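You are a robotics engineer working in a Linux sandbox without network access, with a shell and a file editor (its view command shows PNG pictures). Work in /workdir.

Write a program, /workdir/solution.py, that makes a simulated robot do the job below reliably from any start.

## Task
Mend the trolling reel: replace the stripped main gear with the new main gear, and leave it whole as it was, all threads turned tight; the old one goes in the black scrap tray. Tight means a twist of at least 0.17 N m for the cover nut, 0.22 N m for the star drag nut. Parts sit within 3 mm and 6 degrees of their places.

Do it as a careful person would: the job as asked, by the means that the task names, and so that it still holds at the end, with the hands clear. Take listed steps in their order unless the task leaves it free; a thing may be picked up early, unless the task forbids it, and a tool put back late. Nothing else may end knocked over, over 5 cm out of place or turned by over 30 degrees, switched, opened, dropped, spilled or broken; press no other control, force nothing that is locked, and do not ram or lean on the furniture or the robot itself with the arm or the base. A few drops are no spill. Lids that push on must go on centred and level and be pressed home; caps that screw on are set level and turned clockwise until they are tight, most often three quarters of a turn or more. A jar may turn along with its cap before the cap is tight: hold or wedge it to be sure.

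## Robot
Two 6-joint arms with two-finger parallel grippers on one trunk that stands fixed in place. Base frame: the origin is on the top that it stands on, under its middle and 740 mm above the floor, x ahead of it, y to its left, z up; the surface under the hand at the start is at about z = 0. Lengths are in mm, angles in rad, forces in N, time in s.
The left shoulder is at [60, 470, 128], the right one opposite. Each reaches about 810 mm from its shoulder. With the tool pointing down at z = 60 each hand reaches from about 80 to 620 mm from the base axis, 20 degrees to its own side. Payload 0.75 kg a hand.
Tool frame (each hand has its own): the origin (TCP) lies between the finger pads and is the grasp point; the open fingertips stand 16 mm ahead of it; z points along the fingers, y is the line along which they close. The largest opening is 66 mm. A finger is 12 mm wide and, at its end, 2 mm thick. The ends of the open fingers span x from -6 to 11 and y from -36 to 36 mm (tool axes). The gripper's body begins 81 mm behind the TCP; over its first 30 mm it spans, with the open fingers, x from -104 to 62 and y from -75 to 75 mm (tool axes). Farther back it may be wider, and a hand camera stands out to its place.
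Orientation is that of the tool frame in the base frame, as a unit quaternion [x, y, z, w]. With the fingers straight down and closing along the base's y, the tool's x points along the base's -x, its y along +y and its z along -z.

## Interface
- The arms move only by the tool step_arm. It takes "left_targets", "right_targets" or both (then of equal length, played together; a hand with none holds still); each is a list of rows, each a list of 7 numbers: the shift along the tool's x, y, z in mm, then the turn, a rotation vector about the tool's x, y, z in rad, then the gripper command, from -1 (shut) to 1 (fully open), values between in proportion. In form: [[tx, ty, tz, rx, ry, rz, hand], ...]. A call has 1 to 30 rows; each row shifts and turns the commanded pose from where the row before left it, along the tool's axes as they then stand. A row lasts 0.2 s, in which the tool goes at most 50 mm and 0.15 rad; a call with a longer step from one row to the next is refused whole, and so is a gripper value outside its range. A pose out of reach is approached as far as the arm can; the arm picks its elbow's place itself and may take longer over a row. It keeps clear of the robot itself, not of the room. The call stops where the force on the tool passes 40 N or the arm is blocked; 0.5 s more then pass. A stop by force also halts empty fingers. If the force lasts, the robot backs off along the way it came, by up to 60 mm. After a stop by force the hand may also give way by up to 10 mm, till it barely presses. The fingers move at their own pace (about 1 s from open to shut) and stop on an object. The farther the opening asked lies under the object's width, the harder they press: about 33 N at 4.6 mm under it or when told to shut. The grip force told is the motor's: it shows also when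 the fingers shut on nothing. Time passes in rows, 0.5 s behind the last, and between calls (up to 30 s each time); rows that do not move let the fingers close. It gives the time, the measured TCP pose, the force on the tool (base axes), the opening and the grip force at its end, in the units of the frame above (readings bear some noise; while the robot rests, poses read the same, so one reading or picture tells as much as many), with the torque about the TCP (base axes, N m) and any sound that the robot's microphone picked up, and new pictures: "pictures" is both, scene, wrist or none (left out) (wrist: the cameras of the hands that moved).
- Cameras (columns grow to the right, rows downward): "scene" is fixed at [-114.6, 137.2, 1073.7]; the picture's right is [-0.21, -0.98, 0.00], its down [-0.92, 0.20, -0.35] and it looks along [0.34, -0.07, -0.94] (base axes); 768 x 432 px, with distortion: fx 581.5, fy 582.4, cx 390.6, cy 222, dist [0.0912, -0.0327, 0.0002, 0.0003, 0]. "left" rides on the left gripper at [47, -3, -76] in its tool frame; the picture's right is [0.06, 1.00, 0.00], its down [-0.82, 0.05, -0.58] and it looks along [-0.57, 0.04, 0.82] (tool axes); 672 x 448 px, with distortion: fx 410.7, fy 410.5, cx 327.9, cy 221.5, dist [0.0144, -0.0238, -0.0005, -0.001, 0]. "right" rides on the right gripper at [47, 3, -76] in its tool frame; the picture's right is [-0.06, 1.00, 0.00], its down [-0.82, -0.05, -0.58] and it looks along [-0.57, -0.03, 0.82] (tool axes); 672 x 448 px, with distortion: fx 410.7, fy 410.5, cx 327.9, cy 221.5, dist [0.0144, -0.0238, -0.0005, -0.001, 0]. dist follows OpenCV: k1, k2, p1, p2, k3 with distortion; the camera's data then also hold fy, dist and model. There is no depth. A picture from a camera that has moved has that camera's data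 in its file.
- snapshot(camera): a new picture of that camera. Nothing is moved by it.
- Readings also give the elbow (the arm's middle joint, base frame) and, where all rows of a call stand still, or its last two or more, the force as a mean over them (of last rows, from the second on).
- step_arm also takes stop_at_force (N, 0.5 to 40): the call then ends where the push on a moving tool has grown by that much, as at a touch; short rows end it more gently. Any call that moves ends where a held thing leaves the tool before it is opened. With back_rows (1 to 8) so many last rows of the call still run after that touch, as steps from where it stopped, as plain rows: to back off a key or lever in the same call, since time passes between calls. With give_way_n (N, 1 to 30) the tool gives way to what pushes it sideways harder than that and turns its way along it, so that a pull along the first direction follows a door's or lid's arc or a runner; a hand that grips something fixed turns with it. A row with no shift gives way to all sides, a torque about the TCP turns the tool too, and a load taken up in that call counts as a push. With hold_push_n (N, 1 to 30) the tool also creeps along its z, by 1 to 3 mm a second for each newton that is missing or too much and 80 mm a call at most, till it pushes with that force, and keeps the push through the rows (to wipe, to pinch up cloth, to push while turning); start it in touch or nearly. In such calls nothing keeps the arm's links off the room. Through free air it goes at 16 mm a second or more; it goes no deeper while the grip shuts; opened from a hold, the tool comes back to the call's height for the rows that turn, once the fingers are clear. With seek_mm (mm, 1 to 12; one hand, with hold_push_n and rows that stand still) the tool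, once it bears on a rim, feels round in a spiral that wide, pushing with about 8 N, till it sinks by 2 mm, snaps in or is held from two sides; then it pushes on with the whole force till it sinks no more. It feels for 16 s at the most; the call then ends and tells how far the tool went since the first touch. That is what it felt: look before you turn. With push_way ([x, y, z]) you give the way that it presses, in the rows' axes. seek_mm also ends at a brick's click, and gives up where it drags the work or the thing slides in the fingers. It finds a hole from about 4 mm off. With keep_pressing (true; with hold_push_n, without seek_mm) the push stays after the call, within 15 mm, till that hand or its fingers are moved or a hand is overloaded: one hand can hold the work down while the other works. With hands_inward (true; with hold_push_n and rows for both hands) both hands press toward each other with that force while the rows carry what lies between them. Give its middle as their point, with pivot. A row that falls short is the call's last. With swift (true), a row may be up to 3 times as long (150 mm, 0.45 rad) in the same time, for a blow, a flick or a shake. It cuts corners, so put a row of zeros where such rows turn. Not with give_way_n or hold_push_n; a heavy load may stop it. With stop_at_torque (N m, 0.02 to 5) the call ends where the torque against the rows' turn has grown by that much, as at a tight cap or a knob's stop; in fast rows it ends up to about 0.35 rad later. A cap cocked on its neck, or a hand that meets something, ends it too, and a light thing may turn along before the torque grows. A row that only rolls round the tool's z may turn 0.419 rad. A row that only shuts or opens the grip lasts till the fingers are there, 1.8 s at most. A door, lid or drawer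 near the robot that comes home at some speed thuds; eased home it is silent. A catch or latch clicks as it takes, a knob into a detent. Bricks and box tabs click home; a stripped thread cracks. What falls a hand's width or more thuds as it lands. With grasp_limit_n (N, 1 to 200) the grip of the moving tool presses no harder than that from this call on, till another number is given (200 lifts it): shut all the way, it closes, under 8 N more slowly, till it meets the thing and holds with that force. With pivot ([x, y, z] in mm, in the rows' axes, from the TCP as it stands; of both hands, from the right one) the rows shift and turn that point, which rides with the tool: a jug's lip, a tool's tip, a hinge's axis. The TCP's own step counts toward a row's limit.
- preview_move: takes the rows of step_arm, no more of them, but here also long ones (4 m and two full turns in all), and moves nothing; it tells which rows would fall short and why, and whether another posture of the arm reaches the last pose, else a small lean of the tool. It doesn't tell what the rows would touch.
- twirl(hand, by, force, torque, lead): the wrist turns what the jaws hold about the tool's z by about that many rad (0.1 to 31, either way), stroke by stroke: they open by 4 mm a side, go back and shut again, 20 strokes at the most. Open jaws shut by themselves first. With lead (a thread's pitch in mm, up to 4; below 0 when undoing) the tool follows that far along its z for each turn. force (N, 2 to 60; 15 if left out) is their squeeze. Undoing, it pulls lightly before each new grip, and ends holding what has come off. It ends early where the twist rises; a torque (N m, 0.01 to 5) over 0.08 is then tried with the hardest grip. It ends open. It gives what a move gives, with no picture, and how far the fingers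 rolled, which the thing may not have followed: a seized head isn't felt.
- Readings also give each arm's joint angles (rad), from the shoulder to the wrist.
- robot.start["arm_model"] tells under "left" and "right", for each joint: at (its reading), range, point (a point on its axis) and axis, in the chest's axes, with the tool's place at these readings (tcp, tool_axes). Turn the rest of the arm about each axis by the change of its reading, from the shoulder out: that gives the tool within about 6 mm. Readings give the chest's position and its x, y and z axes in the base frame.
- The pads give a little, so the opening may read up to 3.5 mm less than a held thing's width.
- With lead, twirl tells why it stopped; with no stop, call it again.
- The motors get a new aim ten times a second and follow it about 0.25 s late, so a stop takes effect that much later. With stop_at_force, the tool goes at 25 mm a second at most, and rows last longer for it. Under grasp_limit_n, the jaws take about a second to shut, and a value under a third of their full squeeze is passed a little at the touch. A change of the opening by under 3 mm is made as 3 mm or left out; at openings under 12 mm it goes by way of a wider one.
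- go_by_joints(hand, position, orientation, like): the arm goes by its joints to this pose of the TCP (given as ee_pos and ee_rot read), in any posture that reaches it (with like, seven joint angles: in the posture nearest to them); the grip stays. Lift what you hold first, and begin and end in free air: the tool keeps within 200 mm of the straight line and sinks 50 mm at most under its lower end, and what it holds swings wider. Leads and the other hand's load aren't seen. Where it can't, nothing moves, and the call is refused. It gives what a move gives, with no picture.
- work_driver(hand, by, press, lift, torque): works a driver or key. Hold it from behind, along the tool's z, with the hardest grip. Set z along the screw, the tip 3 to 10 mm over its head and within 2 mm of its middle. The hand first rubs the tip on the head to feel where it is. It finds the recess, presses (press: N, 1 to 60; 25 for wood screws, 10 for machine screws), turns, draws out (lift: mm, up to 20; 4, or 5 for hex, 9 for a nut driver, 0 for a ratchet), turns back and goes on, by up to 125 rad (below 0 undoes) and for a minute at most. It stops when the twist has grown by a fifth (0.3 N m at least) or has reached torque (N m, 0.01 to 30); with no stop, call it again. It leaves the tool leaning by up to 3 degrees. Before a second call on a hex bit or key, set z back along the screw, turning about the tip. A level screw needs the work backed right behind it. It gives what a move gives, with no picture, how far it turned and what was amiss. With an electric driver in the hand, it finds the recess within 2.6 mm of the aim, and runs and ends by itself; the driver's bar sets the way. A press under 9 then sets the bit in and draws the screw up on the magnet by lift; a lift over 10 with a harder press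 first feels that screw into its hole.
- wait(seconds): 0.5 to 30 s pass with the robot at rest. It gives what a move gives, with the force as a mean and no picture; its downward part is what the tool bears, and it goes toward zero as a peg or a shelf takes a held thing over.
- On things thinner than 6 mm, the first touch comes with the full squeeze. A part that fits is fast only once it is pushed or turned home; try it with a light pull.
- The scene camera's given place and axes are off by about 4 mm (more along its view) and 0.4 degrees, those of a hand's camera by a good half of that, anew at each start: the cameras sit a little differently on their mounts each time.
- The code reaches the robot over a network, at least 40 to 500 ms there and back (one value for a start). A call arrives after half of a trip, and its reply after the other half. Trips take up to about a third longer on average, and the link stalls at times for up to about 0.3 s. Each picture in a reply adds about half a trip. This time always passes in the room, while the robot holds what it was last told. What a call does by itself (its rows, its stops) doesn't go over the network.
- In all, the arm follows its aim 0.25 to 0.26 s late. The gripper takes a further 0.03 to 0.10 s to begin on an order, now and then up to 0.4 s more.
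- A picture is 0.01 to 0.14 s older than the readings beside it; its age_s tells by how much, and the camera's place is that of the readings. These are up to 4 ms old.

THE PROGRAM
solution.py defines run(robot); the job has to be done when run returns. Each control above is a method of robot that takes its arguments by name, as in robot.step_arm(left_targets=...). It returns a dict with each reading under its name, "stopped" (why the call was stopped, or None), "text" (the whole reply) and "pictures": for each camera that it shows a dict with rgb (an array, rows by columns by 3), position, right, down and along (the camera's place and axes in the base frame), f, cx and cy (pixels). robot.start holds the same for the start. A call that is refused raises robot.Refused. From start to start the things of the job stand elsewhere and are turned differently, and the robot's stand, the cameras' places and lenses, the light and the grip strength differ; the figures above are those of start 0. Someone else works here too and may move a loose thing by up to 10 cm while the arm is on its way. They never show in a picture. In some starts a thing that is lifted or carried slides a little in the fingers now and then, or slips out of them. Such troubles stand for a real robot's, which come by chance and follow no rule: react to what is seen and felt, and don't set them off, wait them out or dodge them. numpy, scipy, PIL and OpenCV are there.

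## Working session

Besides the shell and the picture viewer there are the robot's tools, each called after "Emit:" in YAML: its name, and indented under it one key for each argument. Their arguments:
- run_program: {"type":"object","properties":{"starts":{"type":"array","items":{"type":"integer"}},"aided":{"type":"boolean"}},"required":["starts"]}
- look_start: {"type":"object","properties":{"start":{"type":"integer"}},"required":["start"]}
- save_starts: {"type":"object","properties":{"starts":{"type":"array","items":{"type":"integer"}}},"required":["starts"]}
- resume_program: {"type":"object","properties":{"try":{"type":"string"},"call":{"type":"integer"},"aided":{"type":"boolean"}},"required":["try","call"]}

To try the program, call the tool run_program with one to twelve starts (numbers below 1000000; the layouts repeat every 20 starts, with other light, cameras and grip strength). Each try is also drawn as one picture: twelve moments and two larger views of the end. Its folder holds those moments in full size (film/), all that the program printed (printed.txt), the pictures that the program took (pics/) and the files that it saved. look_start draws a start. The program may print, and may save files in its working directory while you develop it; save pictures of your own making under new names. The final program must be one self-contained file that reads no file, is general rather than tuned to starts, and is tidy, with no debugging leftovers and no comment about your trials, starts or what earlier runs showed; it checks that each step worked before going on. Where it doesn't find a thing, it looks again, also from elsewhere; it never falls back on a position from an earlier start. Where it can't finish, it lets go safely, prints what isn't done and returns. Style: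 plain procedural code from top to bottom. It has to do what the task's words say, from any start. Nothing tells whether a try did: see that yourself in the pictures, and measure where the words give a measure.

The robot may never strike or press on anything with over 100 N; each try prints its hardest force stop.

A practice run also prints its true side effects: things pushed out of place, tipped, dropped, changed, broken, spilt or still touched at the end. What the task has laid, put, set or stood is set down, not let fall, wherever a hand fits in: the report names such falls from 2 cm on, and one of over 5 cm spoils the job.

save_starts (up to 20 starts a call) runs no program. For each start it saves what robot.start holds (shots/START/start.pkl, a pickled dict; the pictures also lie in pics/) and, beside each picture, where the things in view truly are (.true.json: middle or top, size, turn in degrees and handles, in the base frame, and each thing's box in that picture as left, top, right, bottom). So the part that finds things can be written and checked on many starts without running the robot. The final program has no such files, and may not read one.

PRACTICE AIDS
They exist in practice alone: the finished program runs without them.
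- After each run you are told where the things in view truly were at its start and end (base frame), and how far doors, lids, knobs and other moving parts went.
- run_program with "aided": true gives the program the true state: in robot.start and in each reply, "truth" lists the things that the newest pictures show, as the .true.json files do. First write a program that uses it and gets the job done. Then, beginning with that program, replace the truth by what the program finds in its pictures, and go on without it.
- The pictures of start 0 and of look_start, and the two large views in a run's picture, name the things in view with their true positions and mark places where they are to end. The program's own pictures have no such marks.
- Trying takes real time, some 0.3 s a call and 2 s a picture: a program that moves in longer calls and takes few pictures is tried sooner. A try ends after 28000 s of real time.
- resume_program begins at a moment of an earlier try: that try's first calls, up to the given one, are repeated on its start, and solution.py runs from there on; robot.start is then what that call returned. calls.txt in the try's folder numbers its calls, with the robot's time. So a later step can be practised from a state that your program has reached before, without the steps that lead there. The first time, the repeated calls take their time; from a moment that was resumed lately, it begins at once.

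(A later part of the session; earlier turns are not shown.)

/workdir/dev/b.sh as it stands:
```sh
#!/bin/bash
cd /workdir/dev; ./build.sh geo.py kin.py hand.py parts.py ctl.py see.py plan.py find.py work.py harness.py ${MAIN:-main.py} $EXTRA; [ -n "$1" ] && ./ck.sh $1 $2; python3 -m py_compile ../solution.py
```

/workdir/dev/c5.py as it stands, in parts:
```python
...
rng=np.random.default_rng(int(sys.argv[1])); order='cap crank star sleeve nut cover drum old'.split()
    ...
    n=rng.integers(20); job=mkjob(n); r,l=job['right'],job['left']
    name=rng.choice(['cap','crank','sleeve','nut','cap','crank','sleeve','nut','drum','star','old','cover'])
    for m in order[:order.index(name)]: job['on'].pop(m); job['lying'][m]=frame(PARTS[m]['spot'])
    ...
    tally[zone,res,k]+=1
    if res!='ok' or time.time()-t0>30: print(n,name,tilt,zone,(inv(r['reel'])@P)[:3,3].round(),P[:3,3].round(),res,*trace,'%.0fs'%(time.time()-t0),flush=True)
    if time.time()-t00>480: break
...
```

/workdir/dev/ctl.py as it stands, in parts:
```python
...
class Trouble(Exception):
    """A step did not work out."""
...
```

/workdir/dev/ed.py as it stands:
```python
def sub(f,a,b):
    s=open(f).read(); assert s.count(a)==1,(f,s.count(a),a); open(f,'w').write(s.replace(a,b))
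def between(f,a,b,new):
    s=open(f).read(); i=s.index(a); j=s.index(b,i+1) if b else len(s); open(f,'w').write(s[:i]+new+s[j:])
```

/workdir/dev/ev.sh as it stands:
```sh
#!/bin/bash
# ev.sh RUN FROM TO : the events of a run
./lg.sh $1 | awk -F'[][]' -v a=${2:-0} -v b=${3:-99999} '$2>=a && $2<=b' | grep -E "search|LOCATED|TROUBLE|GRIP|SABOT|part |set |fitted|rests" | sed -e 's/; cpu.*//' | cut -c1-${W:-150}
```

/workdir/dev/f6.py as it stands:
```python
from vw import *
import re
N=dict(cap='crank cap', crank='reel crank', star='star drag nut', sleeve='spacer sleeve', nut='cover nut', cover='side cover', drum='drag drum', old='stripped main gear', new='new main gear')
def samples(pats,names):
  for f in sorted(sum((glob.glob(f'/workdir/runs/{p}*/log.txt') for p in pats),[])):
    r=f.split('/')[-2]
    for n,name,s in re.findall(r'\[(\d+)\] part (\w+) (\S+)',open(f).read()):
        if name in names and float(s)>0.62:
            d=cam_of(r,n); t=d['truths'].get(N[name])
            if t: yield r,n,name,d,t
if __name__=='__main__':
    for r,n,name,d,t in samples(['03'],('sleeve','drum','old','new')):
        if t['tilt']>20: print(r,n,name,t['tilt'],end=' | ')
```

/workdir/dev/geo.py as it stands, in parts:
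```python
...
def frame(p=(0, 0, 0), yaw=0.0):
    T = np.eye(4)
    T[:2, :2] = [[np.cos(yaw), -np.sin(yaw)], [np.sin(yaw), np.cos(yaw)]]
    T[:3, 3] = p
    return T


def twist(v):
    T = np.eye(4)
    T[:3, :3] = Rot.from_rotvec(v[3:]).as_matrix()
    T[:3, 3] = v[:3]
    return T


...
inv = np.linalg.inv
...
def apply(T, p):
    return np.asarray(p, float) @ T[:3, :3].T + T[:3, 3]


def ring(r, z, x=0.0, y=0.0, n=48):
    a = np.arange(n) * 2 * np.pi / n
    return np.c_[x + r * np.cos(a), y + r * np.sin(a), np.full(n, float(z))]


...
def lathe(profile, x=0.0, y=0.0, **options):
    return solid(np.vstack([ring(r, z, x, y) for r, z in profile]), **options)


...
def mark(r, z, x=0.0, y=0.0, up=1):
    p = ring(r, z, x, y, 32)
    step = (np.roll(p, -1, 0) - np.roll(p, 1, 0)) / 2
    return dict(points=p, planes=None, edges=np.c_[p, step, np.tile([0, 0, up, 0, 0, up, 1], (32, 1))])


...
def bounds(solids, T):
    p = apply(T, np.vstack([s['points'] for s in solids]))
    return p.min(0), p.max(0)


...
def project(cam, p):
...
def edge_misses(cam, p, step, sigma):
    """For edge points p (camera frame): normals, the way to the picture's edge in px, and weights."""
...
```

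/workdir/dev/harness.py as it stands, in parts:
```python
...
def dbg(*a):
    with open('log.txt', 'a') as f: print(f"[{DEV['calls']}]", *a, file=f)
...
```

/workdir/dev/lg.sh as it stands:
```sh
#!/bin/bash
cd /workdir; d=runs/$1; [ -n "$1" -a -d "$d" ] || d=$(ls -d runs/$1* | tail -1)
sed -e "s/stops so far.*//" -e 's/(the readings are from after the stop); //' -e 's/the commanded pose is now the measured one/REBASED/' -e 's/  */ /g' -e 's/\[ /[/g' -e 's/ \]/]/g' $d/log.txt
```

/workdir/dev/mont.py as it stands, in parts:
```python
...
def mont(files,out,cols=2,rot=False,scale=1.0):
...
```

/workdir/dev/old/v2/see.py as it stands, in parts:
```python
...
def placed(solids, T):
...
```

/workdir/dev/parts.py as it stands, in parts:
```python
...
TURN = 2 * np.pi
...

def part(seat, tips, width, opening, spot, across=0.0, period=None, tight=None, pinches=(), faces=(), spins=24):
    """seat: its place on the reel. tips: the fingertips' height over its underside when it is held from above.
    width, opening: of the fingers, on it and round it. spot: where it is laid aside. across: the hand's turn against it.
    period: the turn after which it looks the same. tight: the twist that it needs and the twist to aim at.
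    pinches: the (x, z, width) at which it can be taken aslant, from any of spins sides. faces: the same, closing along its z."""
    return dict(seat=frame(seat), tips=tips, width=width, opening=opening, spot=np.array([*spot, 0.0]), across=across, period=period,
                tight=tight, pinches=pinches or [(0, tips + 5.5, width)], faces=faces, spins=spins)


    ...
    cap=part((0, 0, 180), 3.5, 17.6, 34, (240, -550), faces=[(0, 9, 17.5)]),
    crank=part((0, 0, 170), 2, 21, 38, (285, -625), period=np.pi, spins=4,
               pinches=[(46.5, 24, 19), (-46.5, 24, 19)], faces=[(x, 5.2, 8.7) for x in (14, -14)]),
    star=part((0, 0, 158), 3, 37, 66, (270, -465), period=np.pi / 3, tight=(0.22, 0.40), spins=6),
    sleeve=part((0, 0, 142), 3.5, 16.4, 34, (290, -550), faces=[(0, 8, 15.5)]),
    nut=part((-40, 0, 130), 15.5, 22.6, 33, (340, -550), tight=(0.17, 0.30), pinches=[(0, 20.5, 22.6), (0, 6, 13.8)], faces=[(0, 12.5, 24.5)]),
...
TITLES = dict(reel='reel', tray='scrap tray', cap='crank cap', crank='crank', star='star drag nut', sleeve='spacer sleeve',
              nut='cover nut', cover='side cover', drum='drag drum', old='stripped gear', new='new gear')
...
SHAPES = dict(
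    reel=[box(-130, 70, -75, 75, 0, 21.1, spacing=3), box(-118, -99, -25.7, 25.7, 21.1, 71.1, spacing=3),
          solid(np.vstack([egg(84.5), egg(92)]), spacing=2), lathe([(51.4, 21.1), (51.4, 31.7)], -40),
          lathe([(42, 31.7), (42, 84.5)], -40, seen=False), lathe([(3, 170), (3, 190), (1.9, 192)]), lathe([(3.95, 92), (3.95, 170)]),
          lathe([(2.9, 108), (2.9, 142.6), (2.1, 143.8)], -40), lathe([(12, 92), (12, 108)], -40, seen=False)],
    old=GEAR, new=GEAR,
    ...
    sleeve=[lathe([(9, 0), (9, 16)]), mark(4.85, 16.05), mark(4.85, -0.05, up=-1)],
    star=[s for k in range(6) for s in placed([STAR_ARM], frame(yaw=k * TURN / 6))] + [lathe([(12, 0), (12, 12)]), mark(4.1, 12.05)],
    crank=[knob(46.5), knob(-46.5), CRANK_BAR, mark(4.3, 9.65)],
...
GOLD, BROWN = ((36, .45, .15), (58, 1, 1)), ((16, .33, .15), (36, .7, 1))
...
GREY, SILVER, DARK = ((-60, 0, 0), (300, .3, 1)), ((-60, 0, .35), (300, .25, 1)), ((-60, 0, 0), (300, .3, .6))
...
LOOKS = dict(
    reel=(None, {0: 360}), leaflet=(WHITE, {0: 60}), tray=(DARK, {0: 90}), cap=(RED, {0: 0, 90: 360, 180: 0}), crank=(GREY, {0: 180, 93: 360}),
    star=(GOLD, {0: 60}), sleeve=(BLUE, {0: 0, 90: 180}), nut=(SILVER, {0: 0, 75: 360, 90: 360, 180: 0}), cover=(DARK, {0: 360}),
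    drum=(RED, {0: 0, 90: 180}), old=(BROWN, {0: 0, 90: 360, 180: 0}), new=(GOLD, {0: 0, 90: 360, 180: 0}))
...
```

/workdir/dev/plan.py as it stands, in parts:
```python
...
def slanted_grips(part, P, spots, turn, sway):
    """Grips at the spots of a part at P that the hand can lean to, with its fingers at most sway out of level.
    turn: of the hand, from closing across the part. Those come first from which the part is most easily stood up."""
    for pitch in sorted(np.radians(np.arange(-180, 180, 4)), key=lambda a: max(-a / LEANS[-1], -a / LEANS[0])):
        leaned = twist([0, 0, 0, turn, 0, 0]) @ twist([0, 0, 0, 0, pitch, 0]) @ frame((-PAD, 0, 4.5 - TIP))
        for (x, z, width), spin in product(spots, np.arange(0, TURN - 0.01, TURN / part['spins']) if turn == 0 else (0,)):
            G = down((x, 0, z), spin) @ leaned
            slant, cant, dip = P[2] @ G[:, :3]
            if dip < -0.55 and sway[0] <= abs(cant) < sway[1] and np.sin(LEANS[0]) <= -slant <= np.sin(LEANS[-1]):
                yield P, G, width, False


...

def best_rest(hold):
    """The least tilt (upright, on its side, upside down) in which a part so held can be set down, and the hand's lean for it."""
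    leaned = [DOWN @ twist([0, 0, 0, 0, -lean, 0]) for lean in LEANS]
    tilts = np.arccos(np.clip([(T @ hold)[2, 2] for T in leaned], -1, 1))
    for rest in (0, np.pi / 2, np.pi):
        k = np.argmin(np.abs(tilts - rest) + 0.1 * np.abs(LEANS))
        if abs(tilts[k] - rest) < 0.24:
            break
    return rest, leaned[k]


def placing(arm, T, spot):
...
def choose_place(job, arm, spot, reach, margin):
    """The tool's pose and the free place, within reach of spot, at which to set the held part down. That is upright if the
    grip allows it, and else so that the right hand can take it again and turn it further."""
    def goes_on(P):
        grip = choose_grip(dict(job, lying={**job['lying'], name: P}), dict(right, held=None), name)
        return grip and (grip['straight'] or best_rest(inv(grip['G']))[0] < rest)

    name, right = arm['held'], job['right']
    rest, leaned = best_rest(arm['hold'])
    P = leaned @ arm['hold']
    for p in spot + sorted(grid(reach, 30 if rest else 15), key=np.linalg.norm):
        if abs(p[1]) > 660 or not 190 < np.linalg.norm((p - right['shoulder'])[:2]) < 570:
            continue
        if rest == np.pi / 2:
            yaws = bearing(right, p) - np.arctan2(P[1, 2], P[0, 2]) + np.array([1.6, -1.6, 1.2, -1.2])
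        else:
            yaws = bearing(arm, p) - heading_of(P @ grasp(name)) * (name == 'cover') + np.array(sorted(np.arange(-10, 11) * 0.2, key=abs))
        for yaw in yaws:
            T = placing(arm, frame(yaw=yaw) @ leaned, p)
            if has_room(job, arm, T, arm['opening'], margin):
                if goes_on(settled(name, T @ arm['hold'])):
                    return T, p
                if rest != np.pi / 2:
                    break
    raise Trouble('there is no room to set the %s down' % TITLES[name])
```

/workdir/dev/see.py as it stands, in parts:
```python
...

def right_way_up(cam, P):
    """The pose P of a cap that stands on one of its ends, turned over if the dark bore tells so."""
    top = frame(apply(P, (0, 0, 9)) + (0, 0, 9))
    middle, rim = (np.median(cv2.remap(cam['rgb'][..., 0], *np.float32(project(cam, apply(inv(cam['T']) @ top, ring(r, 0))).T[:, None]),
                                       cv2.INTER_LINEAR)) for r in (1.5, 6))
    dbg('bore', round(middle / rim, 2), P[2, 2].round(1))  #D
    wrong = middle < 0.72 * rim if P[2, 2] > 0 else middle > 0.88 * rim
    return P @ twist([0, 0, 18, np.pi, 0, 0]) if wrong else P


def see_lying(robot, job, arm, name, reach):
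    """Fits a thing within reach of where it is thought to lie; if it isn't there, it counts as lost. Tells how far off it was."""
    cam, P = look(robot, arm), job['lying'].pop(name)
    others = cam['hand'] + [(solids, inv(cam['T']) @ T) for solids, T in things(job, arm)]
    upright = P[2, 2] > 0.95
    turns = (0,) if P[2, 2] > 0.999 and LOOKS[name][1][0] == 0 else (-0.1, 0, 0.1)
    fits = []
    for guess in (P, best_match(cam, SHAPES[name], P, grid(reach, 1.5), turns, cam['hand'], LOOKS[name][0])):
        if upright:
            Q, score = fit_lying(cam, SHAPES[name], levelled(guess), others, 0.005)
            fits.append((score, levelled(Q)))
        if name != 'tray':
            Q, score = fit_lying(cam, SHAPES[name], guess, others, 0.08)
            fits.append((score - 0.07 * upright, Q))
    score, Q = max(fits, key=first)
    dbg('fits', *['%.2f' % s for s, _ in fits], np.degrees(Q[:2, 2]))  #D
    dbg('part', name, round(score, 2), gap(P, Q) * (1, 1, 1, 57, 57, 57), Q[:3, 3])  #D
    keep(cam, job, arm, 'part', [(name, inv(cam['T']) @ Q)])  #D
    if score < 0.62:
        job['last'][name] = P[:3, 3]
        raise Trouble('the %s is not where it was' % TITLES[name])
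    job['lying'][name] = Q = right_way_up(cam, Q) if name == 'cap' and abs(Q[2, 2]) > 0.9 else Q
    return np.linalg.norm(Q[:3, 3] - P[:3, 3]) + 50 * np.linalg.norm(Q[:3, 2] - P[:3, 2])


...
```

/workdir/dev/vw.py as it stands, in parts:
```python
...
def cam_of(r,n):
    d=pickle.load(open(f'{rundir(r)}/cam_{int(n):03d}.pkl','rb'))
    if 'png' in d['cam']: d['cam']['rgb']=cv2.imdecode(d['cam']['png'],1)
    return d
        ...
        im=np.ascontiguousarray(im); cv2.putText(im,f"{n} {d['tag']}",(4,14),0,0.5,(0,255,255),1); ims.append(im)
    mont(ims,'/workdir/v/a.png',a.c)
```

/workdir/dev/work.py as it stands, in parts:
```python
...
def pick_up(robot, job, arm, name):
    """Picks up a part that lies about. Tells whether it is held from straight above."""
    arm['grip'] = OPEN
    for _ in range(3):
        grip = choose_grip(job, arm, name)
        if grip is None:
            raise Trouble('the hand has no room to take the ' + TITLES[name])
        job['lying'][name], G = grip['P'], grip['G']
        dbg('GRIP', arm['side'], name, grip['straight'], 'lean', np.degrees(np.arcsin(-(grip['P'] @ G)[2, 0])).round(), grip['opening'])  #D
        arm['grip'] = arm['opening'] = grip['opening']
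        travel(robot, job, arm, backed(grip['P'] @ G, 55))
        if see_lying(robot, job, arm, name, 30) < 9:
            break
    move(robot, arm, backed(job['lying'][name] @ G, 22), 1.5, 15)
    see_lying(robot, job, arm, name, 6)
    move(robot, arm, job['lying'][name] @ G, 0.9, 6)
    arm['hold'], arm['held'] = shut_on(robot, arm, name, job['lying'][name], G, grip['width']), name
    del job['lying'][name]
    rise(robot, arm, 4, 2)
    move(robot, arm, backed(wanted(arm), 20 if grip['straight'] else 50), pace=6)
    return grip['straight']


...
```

```bash
cd /workdir/dev; export OMP_NUM_THREADS=1; W=130 ./ev.sh 034_start116 410 500; cat > f7.py <<'E'
from vw import *
ims=[]
for a in sys.argv[1:]:
    r,n=a.split(':'); d=cam_of(r,n); c=d['cam']; name,T=c['show'][0]
    m=np.mean(bounds(SHAPES[name],frame()),0); u=project(c,apply(T,m)[None])[0]; h=int(np.ptp(bounds(SHAPES[name],frame()),axis=0).max()*0.8*c['f']/apply(T,m)[2])
    im=cv2.getRectSubPix(c['rgb'],(2*h,2*h),tuple(u.tolist())); im=cv2.resize(im[::-1,::-1,::-1].copy(),(300,300),interpolation=cv2.INTER_CUBIC)
    cv2.putText(im,f'{n} {name}',(4,14),0,0.5,(0,255,255),1); ims.append(im)
mont(ims,'/workdir/v/a.png',4)
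E
python3 f7.py 034_start116:414 034_start116:416 034_start116:442 034_start116:448 034_start116:451 $(./lg.sh 034_start116 | grep "part sleeve" | tail -1 | sed 's/^\[\([0-9]*\).*/034_start116:\1/') $(./lg.sh 033_start101 | grep -E "part (sleeve|drum)" | sed -n '4p;6p' | sed 's/^\[\([0-9]*\).*/033_start101:\1/')
```

```text
[410] search sleeve 0.38 [314. -327. 7.] 90; 0.36 [314. -328. 7.] 91; 0.36 [313. -339. 8.] 79
[410] LOCATED sleeve [314.44 -327.27 6.79] [0.67 -0.74 -0.01] truth ([331.0, -333.0, 9.0], 44.0, 90)
[410] GRIP right sleeve False lean 13.0 34.0
[414] part sleeve 0.83 [2.48 -0.77 -2.53 -0.2 -0.7 0.57] [316.92 -328.04 4.26]
[416] part sleeve 0.81 [-0.62 0.65 1.76 0.84 0.47 -0.02] [316.3 -327.38 6.02]
[438] set sleeve -3.2
[442] part sleeve 0.82 [-1.01 0.29 -0.57 -0.07 -0.26 0.29] [290.24 -541.1 4.71]
[442] GRIP right sleeve False lean -34.0 34.0
[448] part sleeve 0.8 [0.77 5.57 -0.73 -0.77 0.18 0.12] [291.01 -535.53 3.97]
[451] part sleeve 0.78 [0. -0.23 1.85 2.92 -1.12 -0.46] [291.02 -535.76 5.82]
[478] set sleeve -2.3
[482] part sleeve 0.73 [1.71 1.49 -0.64 -0. 0. 0.11] [291.48 -547.24 -3.03]
[482] GRIP right sleeve True lean -0.0 34.0
[487] part sleeve 0.84 [-2.53 -4.89 -0.23 0. 0. 0.33] [288.95 -552.12 -3.26]
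[492] part sleeve 0.84 [0.55 0.31 0.28 0. 0. 0.33] [289.5 -551.82 -2.98]
```

View /workdir/v/a.png

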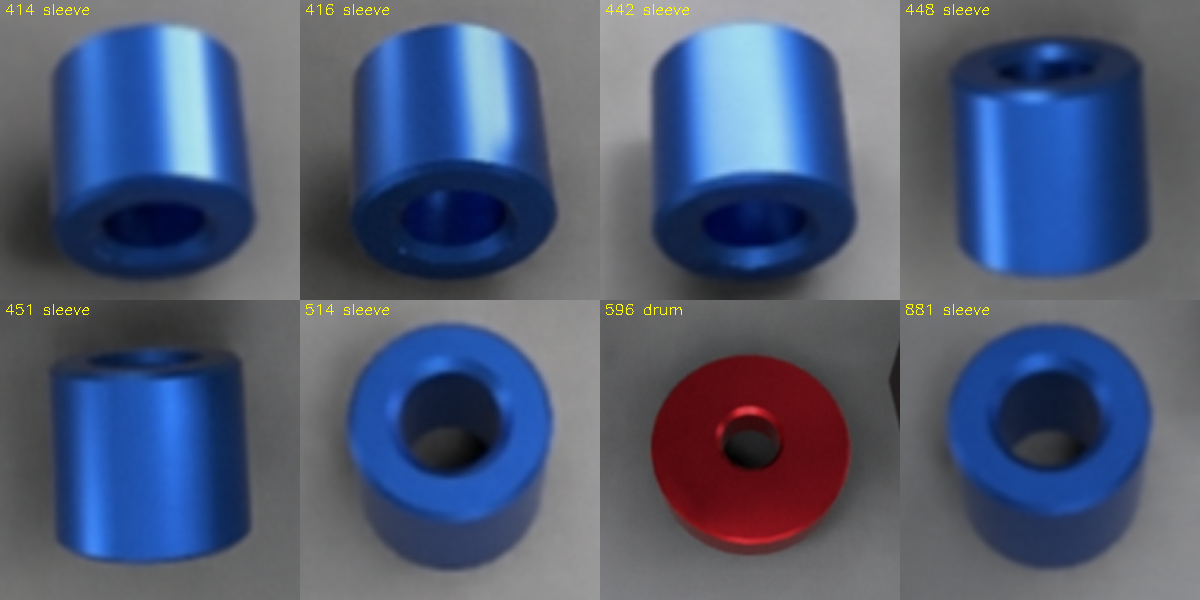

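```bash
cd /workdir/dev; export OMP_NUM_THREADS=1; cat > f8.py <<'E'
from f6 import *
import collections
R=collections.defaultdict(list)
for r,n,name,d,t in samples(['029','03'],('star',)):
    c=d['cam']; T=c['show'][0][1]; dist=T[2,3]; out=[]
    for rad in (4.1,4.6,4.9,5.1,5.3,5.6):
        e=mark(rad,12)['edges']; _,_,miss,w,share=edge_misses(c,apply(T,e[:,:3]),e[:,3:6]@T[:3,:3].T,0.8); out.append(w.sum()/share.sum())
    prof=[np.log(25+cv2.remap(c['rgb'].astype(np.float32),*np.float32(project(c,apply(T,ring(rad,12))).T[:,None]),cv2.INTER_LINEAR))[0] for rad in (4.75,6,7.2)]
    out+= [np.abs(prof[0]-prof[1]).mean(),np.abs(prof[2]-prof[1]).mean()]
    R[t['tilt']>90,dist<125].append(out)
for k,v in sorted(R.items()):
    v=np.array(v); print('flipped,near',k,len(v)); print('  min',v.min(0).round(2),'\n  med',np.median(v,0).round(2),'\n  max',v.max(0).round(2))
E
python3 f8.py
```

```text
Traceback (most recent call last):
  File "/workdir/dev/f8.py", line 4, in <module>
    for r,n,name,d,t in samples(['029','03'],('star',)):
                        ~~~~~~~^^^^^^^^^^^^^^^^^^^^^^^^
  File "/workdir/dev/f6.py", line 9, in samples
    d=cam_of(r,n); t=d['truths'].get(N[name])
                     ~^^^^^^^^^^
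KeyError: 'truths'
```

```bash
cd /workdir/dev; export OMP_NUM_THREADS=1; sed -i "s/t=d\['truths'\].get(N\[name\])/t=d.get('truths',{N[name]:dict(tilt=0)}).get(N[name])/" f6.py; python3 f8.py
```

```text
flipped,near (False, np.False_) 36
  min [0.71 0.39 0.18 0.04 0.   0.   0.05 0.  ] 
  med [0.8  0.68 0.34 0.14 0.04 0.   0.07 0.01] 
  max [0.85 0.8  0.47 0.24 0.1  0.04 0.12 0.03]
flipped,near (False, np.True_) 15
  min [0.62 0.45 0.24 0.07 0.01 0.   0.06 0.01] 
  med [0.69 0.6  0.31 0.14 0.04 0.   0.08 0.01] 
  max [0.77 0.73 0.38 0.19 0.08 0.02 0.16 0.03]
flipped,near (True, np.False_) 9
  min [0.5  0.71 0.35 0.17 0.19 0.18 0.23 0.01] 
  med [0.65 0.75 0.52 0.46 0.44 0.32 0.31 0.02] 
  max [0.82 0.8  0.69 0.63 0.62 0.46 0.46 0.03]
flipped,near (True, np.True_) 5
  min [0.47 0.67 0.34 0.28 0.33 0.33 0.27 0.01] 
  med [0.53 0.72 0.51 0.47 0.53 0.38 0.37 0.02] 
  max [0.78 0.77 0.54 0.56 0.61 0.4  0.44 0.04]
```

```bash
cd /workdir/dev; export OMP_NUM_THREADS=1; grep -H "bore" ../runs/03*/log.txt | awk '{print $3, $4}' | sort -n | uniq -c | awk '{printf "%s(%s)x%s ", $2,$3,$1}'; echo; cat > f9.py <<'E'
from f6 import *
import collections
R=collections.defaultdict(list)
for r,n,name,d,t in samples(['029','03'],('cap',)):
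    c=d['cam']; T=c['show'][0][1]; P=c['T']@T; out=[]
    if abs(P[2,2])<0.9: continue
    top=inv(c['T'])@frame(apply(P,(0,0,9))+(0,0,9))
    for rad in (2.6,3,3.4,3.8,4.2):
        e=mark(rad,0)['edges']; _,_,miss,w,share=edge_misses(c,apply(top,e[:,:3]),e[:,3:6]@top[:3,:3].T,0.8); out.append(w.sum()/share.sum())
    if t['tilt']>20: print(r,n,t['tilt'],np.round(out,2))
    else: R[0].append(out)
v=np.array(R[0]); print(len(v),np.median(v,0).round(2),np.sort(v,0)[-4:].round(2))
E
python3 f9.py
```

```text
0.96(1.0)x1 0.97(1.0)x1 0.98(1.0)x5 0.99(1.0)x4 1.0(1.0)x27 1.01(1.0)x2 1.02(1.0)x1 
030_start6 51 180 [0.35 0.52 0.41 0.42 0.7 ]
030_start6 55 180 [0.21 0.51 0.63 0.36 0.62]
034_start119 158 90 [0.12 0.16 0.25 0.22 0.23]
49 [0.12 0.13 0.1  0.1  0.1 ] [[0.21 0.2  0.21 0.19 0.17]
 [0.22 0.21 0.22 0.21 0.2 ]
 [0.26 0.21 0.22 0.21 0.27]
 [0.27 0.21 0.26 0.28 0.32]]
```

```bash
cd /workdir/dev; export OMP_NUM_THREADS=1; python3 - <<'E'
from ed import *
s=open('see.py').read()
a=s.index("def right_way_up("); b=s.index("def see_lying(")
s=s[:a]+'''def right_way_up(cam, name, P):
    """The pose P of a cap or a star that rests on one of its ends, turned over if the picture tells so.
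    The cap's underside has a dark bore, the star's a chamfered one."""
    height, upright = bounds(SHAPES[name], frame())[1][2], P[2, 2] > 0
    top = inv(cam['T']) @ P @ frame((0, 0, height * upright))
    if name == 'cap':
        spots = [np.float32(project(cam, apply(top, ring(r, 0))).T[:, None]) for r in (1.5, 6)]
        middle, rim = (np.median(cv2.remap(cam['rgb'][..., 0], *uv, cv2.INTER_LINEAR)) for uv in spots)
        dbg('bore', round(middle / rim, 2), P[2, 2].round(1))  #D
        wrong = middle < 0.72 * rim if upright else middle > 0.88 * rim
    else:
        chamfer = placed([mark(5.6, 0)], top)[0]['edges']
        *_, w, share = edge_misses(cam, chamfer[:, :3], chamfer[:, 3:6], 0.8)
        dbg('chamfer', round(w.sum() / share.sum(), 2), P[2, 2].round(1))  #D
        wrong = w.sum() > 0.12 * share.sum() if upright else w.sum() < 0.07 * share.sum()
    return P @ twist([0, 0, height, np.pi, 0, 0]) if wrong else P


'''+s[b:]
s=s.replace("right_way_up(cam, Q) if name == 'cap' and abs(Q[2, 2]) > 0.9 else Q","right_way_up(cam, name, Q) if name in ('cap', 'star') and abs(Q[2, 2]) > 0.9 else Q")
open('see.py','w').write(s)
sub('parts.py',"pinches=(), faces=(), spins=24):","pinches=(), faces=(), spins=range(0, 360, 15)):")
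sub('parts.py',"from any of spins sides. faces: the same, closing along its z.","with the hand turned by any of spins (degrees).\n    faces: the same, with the fingers closing along its z.")
sub('parts.py',"faces=faces, spins=spins)","faces=faces, spins=np.radians(spins))")
sub('parts.py',"period=np.pi, spins=4,\n               pinches=[(46.5, 24, 19),","period=np.pi, spins=(0, 90, 180, 270),\n               pinches=[(0, 5.2, 21), (46.5, 24, 19),")
sub('parts.py',"tight=(0.22, 0.40), spins=6),","tight=(0.22, 0.40),\n              pinches=[(0, 3.5, 55), (0, 8.5, 55)], spins=range(30, 360, 60)),")
sub('parts.py',"[lathe([(12, 0), (12, 12)]), mark(4.1, 12.05)]","[lathe([(12, 0), (12, 12)]), mark(4.1, 12.05), mark(5.2, -0.05, up=-1)]")
sub('parts.py',"crank=(GREY, {0: 180, 93: 360})","crank=(GREY, {0: 180, 93: 360, 180: 180})")
sub('parts.py',"star=(GOLD, {0: 60})","star=(GOLD, {0: 60, 90: 180, 180: 60})")
sub('plan.py',"np.arange(0, TURN - 0.01, TURN / part['spins']) if turn == 0","part['spins'] if turn == 0")
sub('plan.py',"def best_rest(hold):","def best_rest(name, hold):")
sub('plan.py',"""            break
    return rest, leaned[k]
""","""            break
    if name == 'crank' and rest == np.pi:  # no grip lays it on its side, but set down on the edges of its knobs it rolls over
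        return np.pi / 2, leaned[k] @ twist([0, 0, 0, 0.85, 0, 0])
    return rest, leaned[k]
""")
sub('plan.py',"best_rest(inv(grip['G']))","best_rest(name, inv(grip['G']))")
sub('plan.py',"best_rest(arm['hold'])","best_rest(name, arm['hold'])")
sub('work.py',"""    see_lying(robot, job, arm, name, 6)
""","""    if see_lying(robot, job, arm, name, 6) > 30:
        raise Trouble('the %s lies otherwise than it seemed' % TITLES[name])
""")
sub('c5.py',"name=rng.choice(['cap','crank','sleeve','nut','cap','crank','sleeve','nut','drum','star','old','cover'])","name=rng.choice(sys.argv[3:] or ['cap','crank','sleeve','nut','cap','crank','sleeve','nut','drum','star','old','cover'])")
sub('c5.py',"if res!='ok' or","if res!='ok' or it<10 or")
E
(timeout 560 python3 c5.py 2 40 star > /tmp/a.txt 2>&1 &) ; timeout 560 python3 c5.py 1 40 crank 2>&1 | tail -30; sleep 20; cat /tmp/a.txt
```

```text
9 crank 93 park [614.  90.  12.] [ 231. -609.   12.] ok r-33 >0 r0 0s
19 crank 0 park [581. 112.  -1.] [ 298. -615.   -1.] ok r0 0s
16 crank 93 park [553. -60.  12.] [ 255. -592.   12.] ok r-33 >0 r0 0s
6 crank 93 way [366. 192.  12.] [ 276. -405.   12.] ok r7 >93 r-33 >0 r0 0s
5 crank 93 park [436. 228.  12.] [ 305. -563.   12.] ok r-5 >93 r-33 >0 r0 0s
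5 crank 93 park [490. 244.  12.] [ 311. -620.   12.] ok r-33 >0 r0 0s
17 crank 93 way [425. -20.  12.] [ 205. -427.   12.] ok r-33 >0 r0 0s
1 crank 93 park [387. 316.  12.] [ 274. -613.   12.] ok r-33 >0 r0 0s
10 crank 180 reel [-51. -74.  57.] [116. -65.  57.] nogrip 2s
13 crank 180 way [510.  96.  36.] [ 243. -535.   36.] ok r-32 >93 r-33 >0 r0 0s
11 crank 93 reel [ 43. -85.  33.] [ 99. -29.  33.] nogrip 3s
9 crank 0 reel [-79. -71.  20.] [82. 86. 20.] nogrip 5s
19 crank 93 reel [81. 22. 33.] [ 172. -122.   33.] nogrip 2s
[('park', 'ok', 0, 5), ('park', 'ok', 1, 8), ('park', 'ok', 2, 3), ('reel', 'nogrip', 0, 4), ('reel', 'ok', 1, 1), ('reel', 'ok', 2, 3), ('way', 'ok', 0, 2), ('way', 'ok', 1, 6), ('way', 'ok', 2, 8)]
16 star 0 reel [-179. -164.    0.] [ 13. 106.   0.] ok r0 0s
5 star 180 reel [40. 30. 33.] [ 178. -139.   33.] ok r36 >179 r-31 >90 r-34 >0 r0 1s
5 star 0 park [346. 193.   0.] [ 286. -468.    0.] ok r0 0s
8 star 180 park [332.  99.  12.] [ 239. -436.   12.] ok r-32 >90 r-34 >0 r0 0s
13 star 180 park [367. 147.  12.] [ 297. -393.   12.] ok r-32 >90 r-34 >0 r0 0s
15 star 180 reel [ 66. -70.  33.] [115. -49.  33.] ok r-31 >90 r-34 >0 r0 0s
8 star 90 reel [-42. 182.  24.] [373. -76.  24.] ok r22 >90 r-33 >0 r0 0s
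16 star 90 reel [ 110. -109.   24.] [ 123. -167.   24.] ok r10 >90 r-34 >0 r0 0s
12 star 90 way [389.  -5.  24.] [ 269. -472.   24.] ok r26 >90 r-34 >0 r0 0s
10 star 0 way [295. -96.   0.] [ 237. -390.    0.] ok r0 >0 r0 0s
12 star 0 way [100.  21.   0.] [ 235. -184.    0.] nogrip 1s
4 star 0 way [201.  22.   4.] [ 203. -207.    4.] nogrip 2s
[('park', 'ok', 0, 5), ('park', 'ok', 1, 3), ('park', 'ok', 2, 3), ('reel', 'ok', 0, 2), ('reel', 'ok', 1, 7), ('reel', 'ok', 2, 6), ('reel', 'ok', 3, 2), ('way', 'nogrip', 0, 2), ('way', 'ok', 0, 1), ('way', 'ok', 1, 3), ('way', 'ok', 2, 6)]
```

```bash
cd /workdir/dev; ls; wc -l geo.py kin.py hand.py parts.py ctl.py see.py plan.py find.py work.py harness.py main.py; cat b.sh; cat build.sh
```

```text
b.sh
build.sh
bundle.py
c1.py
c2.py
c3.py
c4.py
c5.py
ck.sh
ctl.py
ed.py
ev.sh
f1.py
f2.py
f3.py
f4.py
f5.py
f6.py
f7.py
f8.py
f9.py
find.py
geo.py
hand.py
handeye.pkl
harness.py
kin.py
lg.sh
main.py
mont.py
old
p1.py
p2.py
p3.py
parts.py
plan.py
poses0.pkl
poses1.pkl
poses2.pkl
real.py
sab.py
sab2.py
see.py
st1.py
t1.py
t10.py
t2.py
t3.py
t4.py
t5.py
t6.py
t7.py
t8.py
t9.py
util.py
vw.py
work.py
y1.py
y2.py
y3.py
y4.py
  276 geo.py
   45 kin.py
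   38 hand.py
   98 parts.py
  276 ctl.py
  192 see.py
  172 plan.py
  199 find.py
  305 work.py
   68 harness.py
  117 main.py
 1786 total
#!/bin/bash
cd /workdir/dev; ./build.sh geo.py kin.py hand.py parts.py ctl.py see.py plan.py find.py work.py harness.py ${MAIN:-main.py} $EXTRA; [ -n "$1" ] && ./ck.sh $1 $2; python3 -m py_compile ../solution.py
#!/bin/bash
cd /workdir/dev; cat "$@" | grep -v -E '^from (geo|kin|hand|util|ctl|parts|see|work|find|plan) import' > ../solution.py
```

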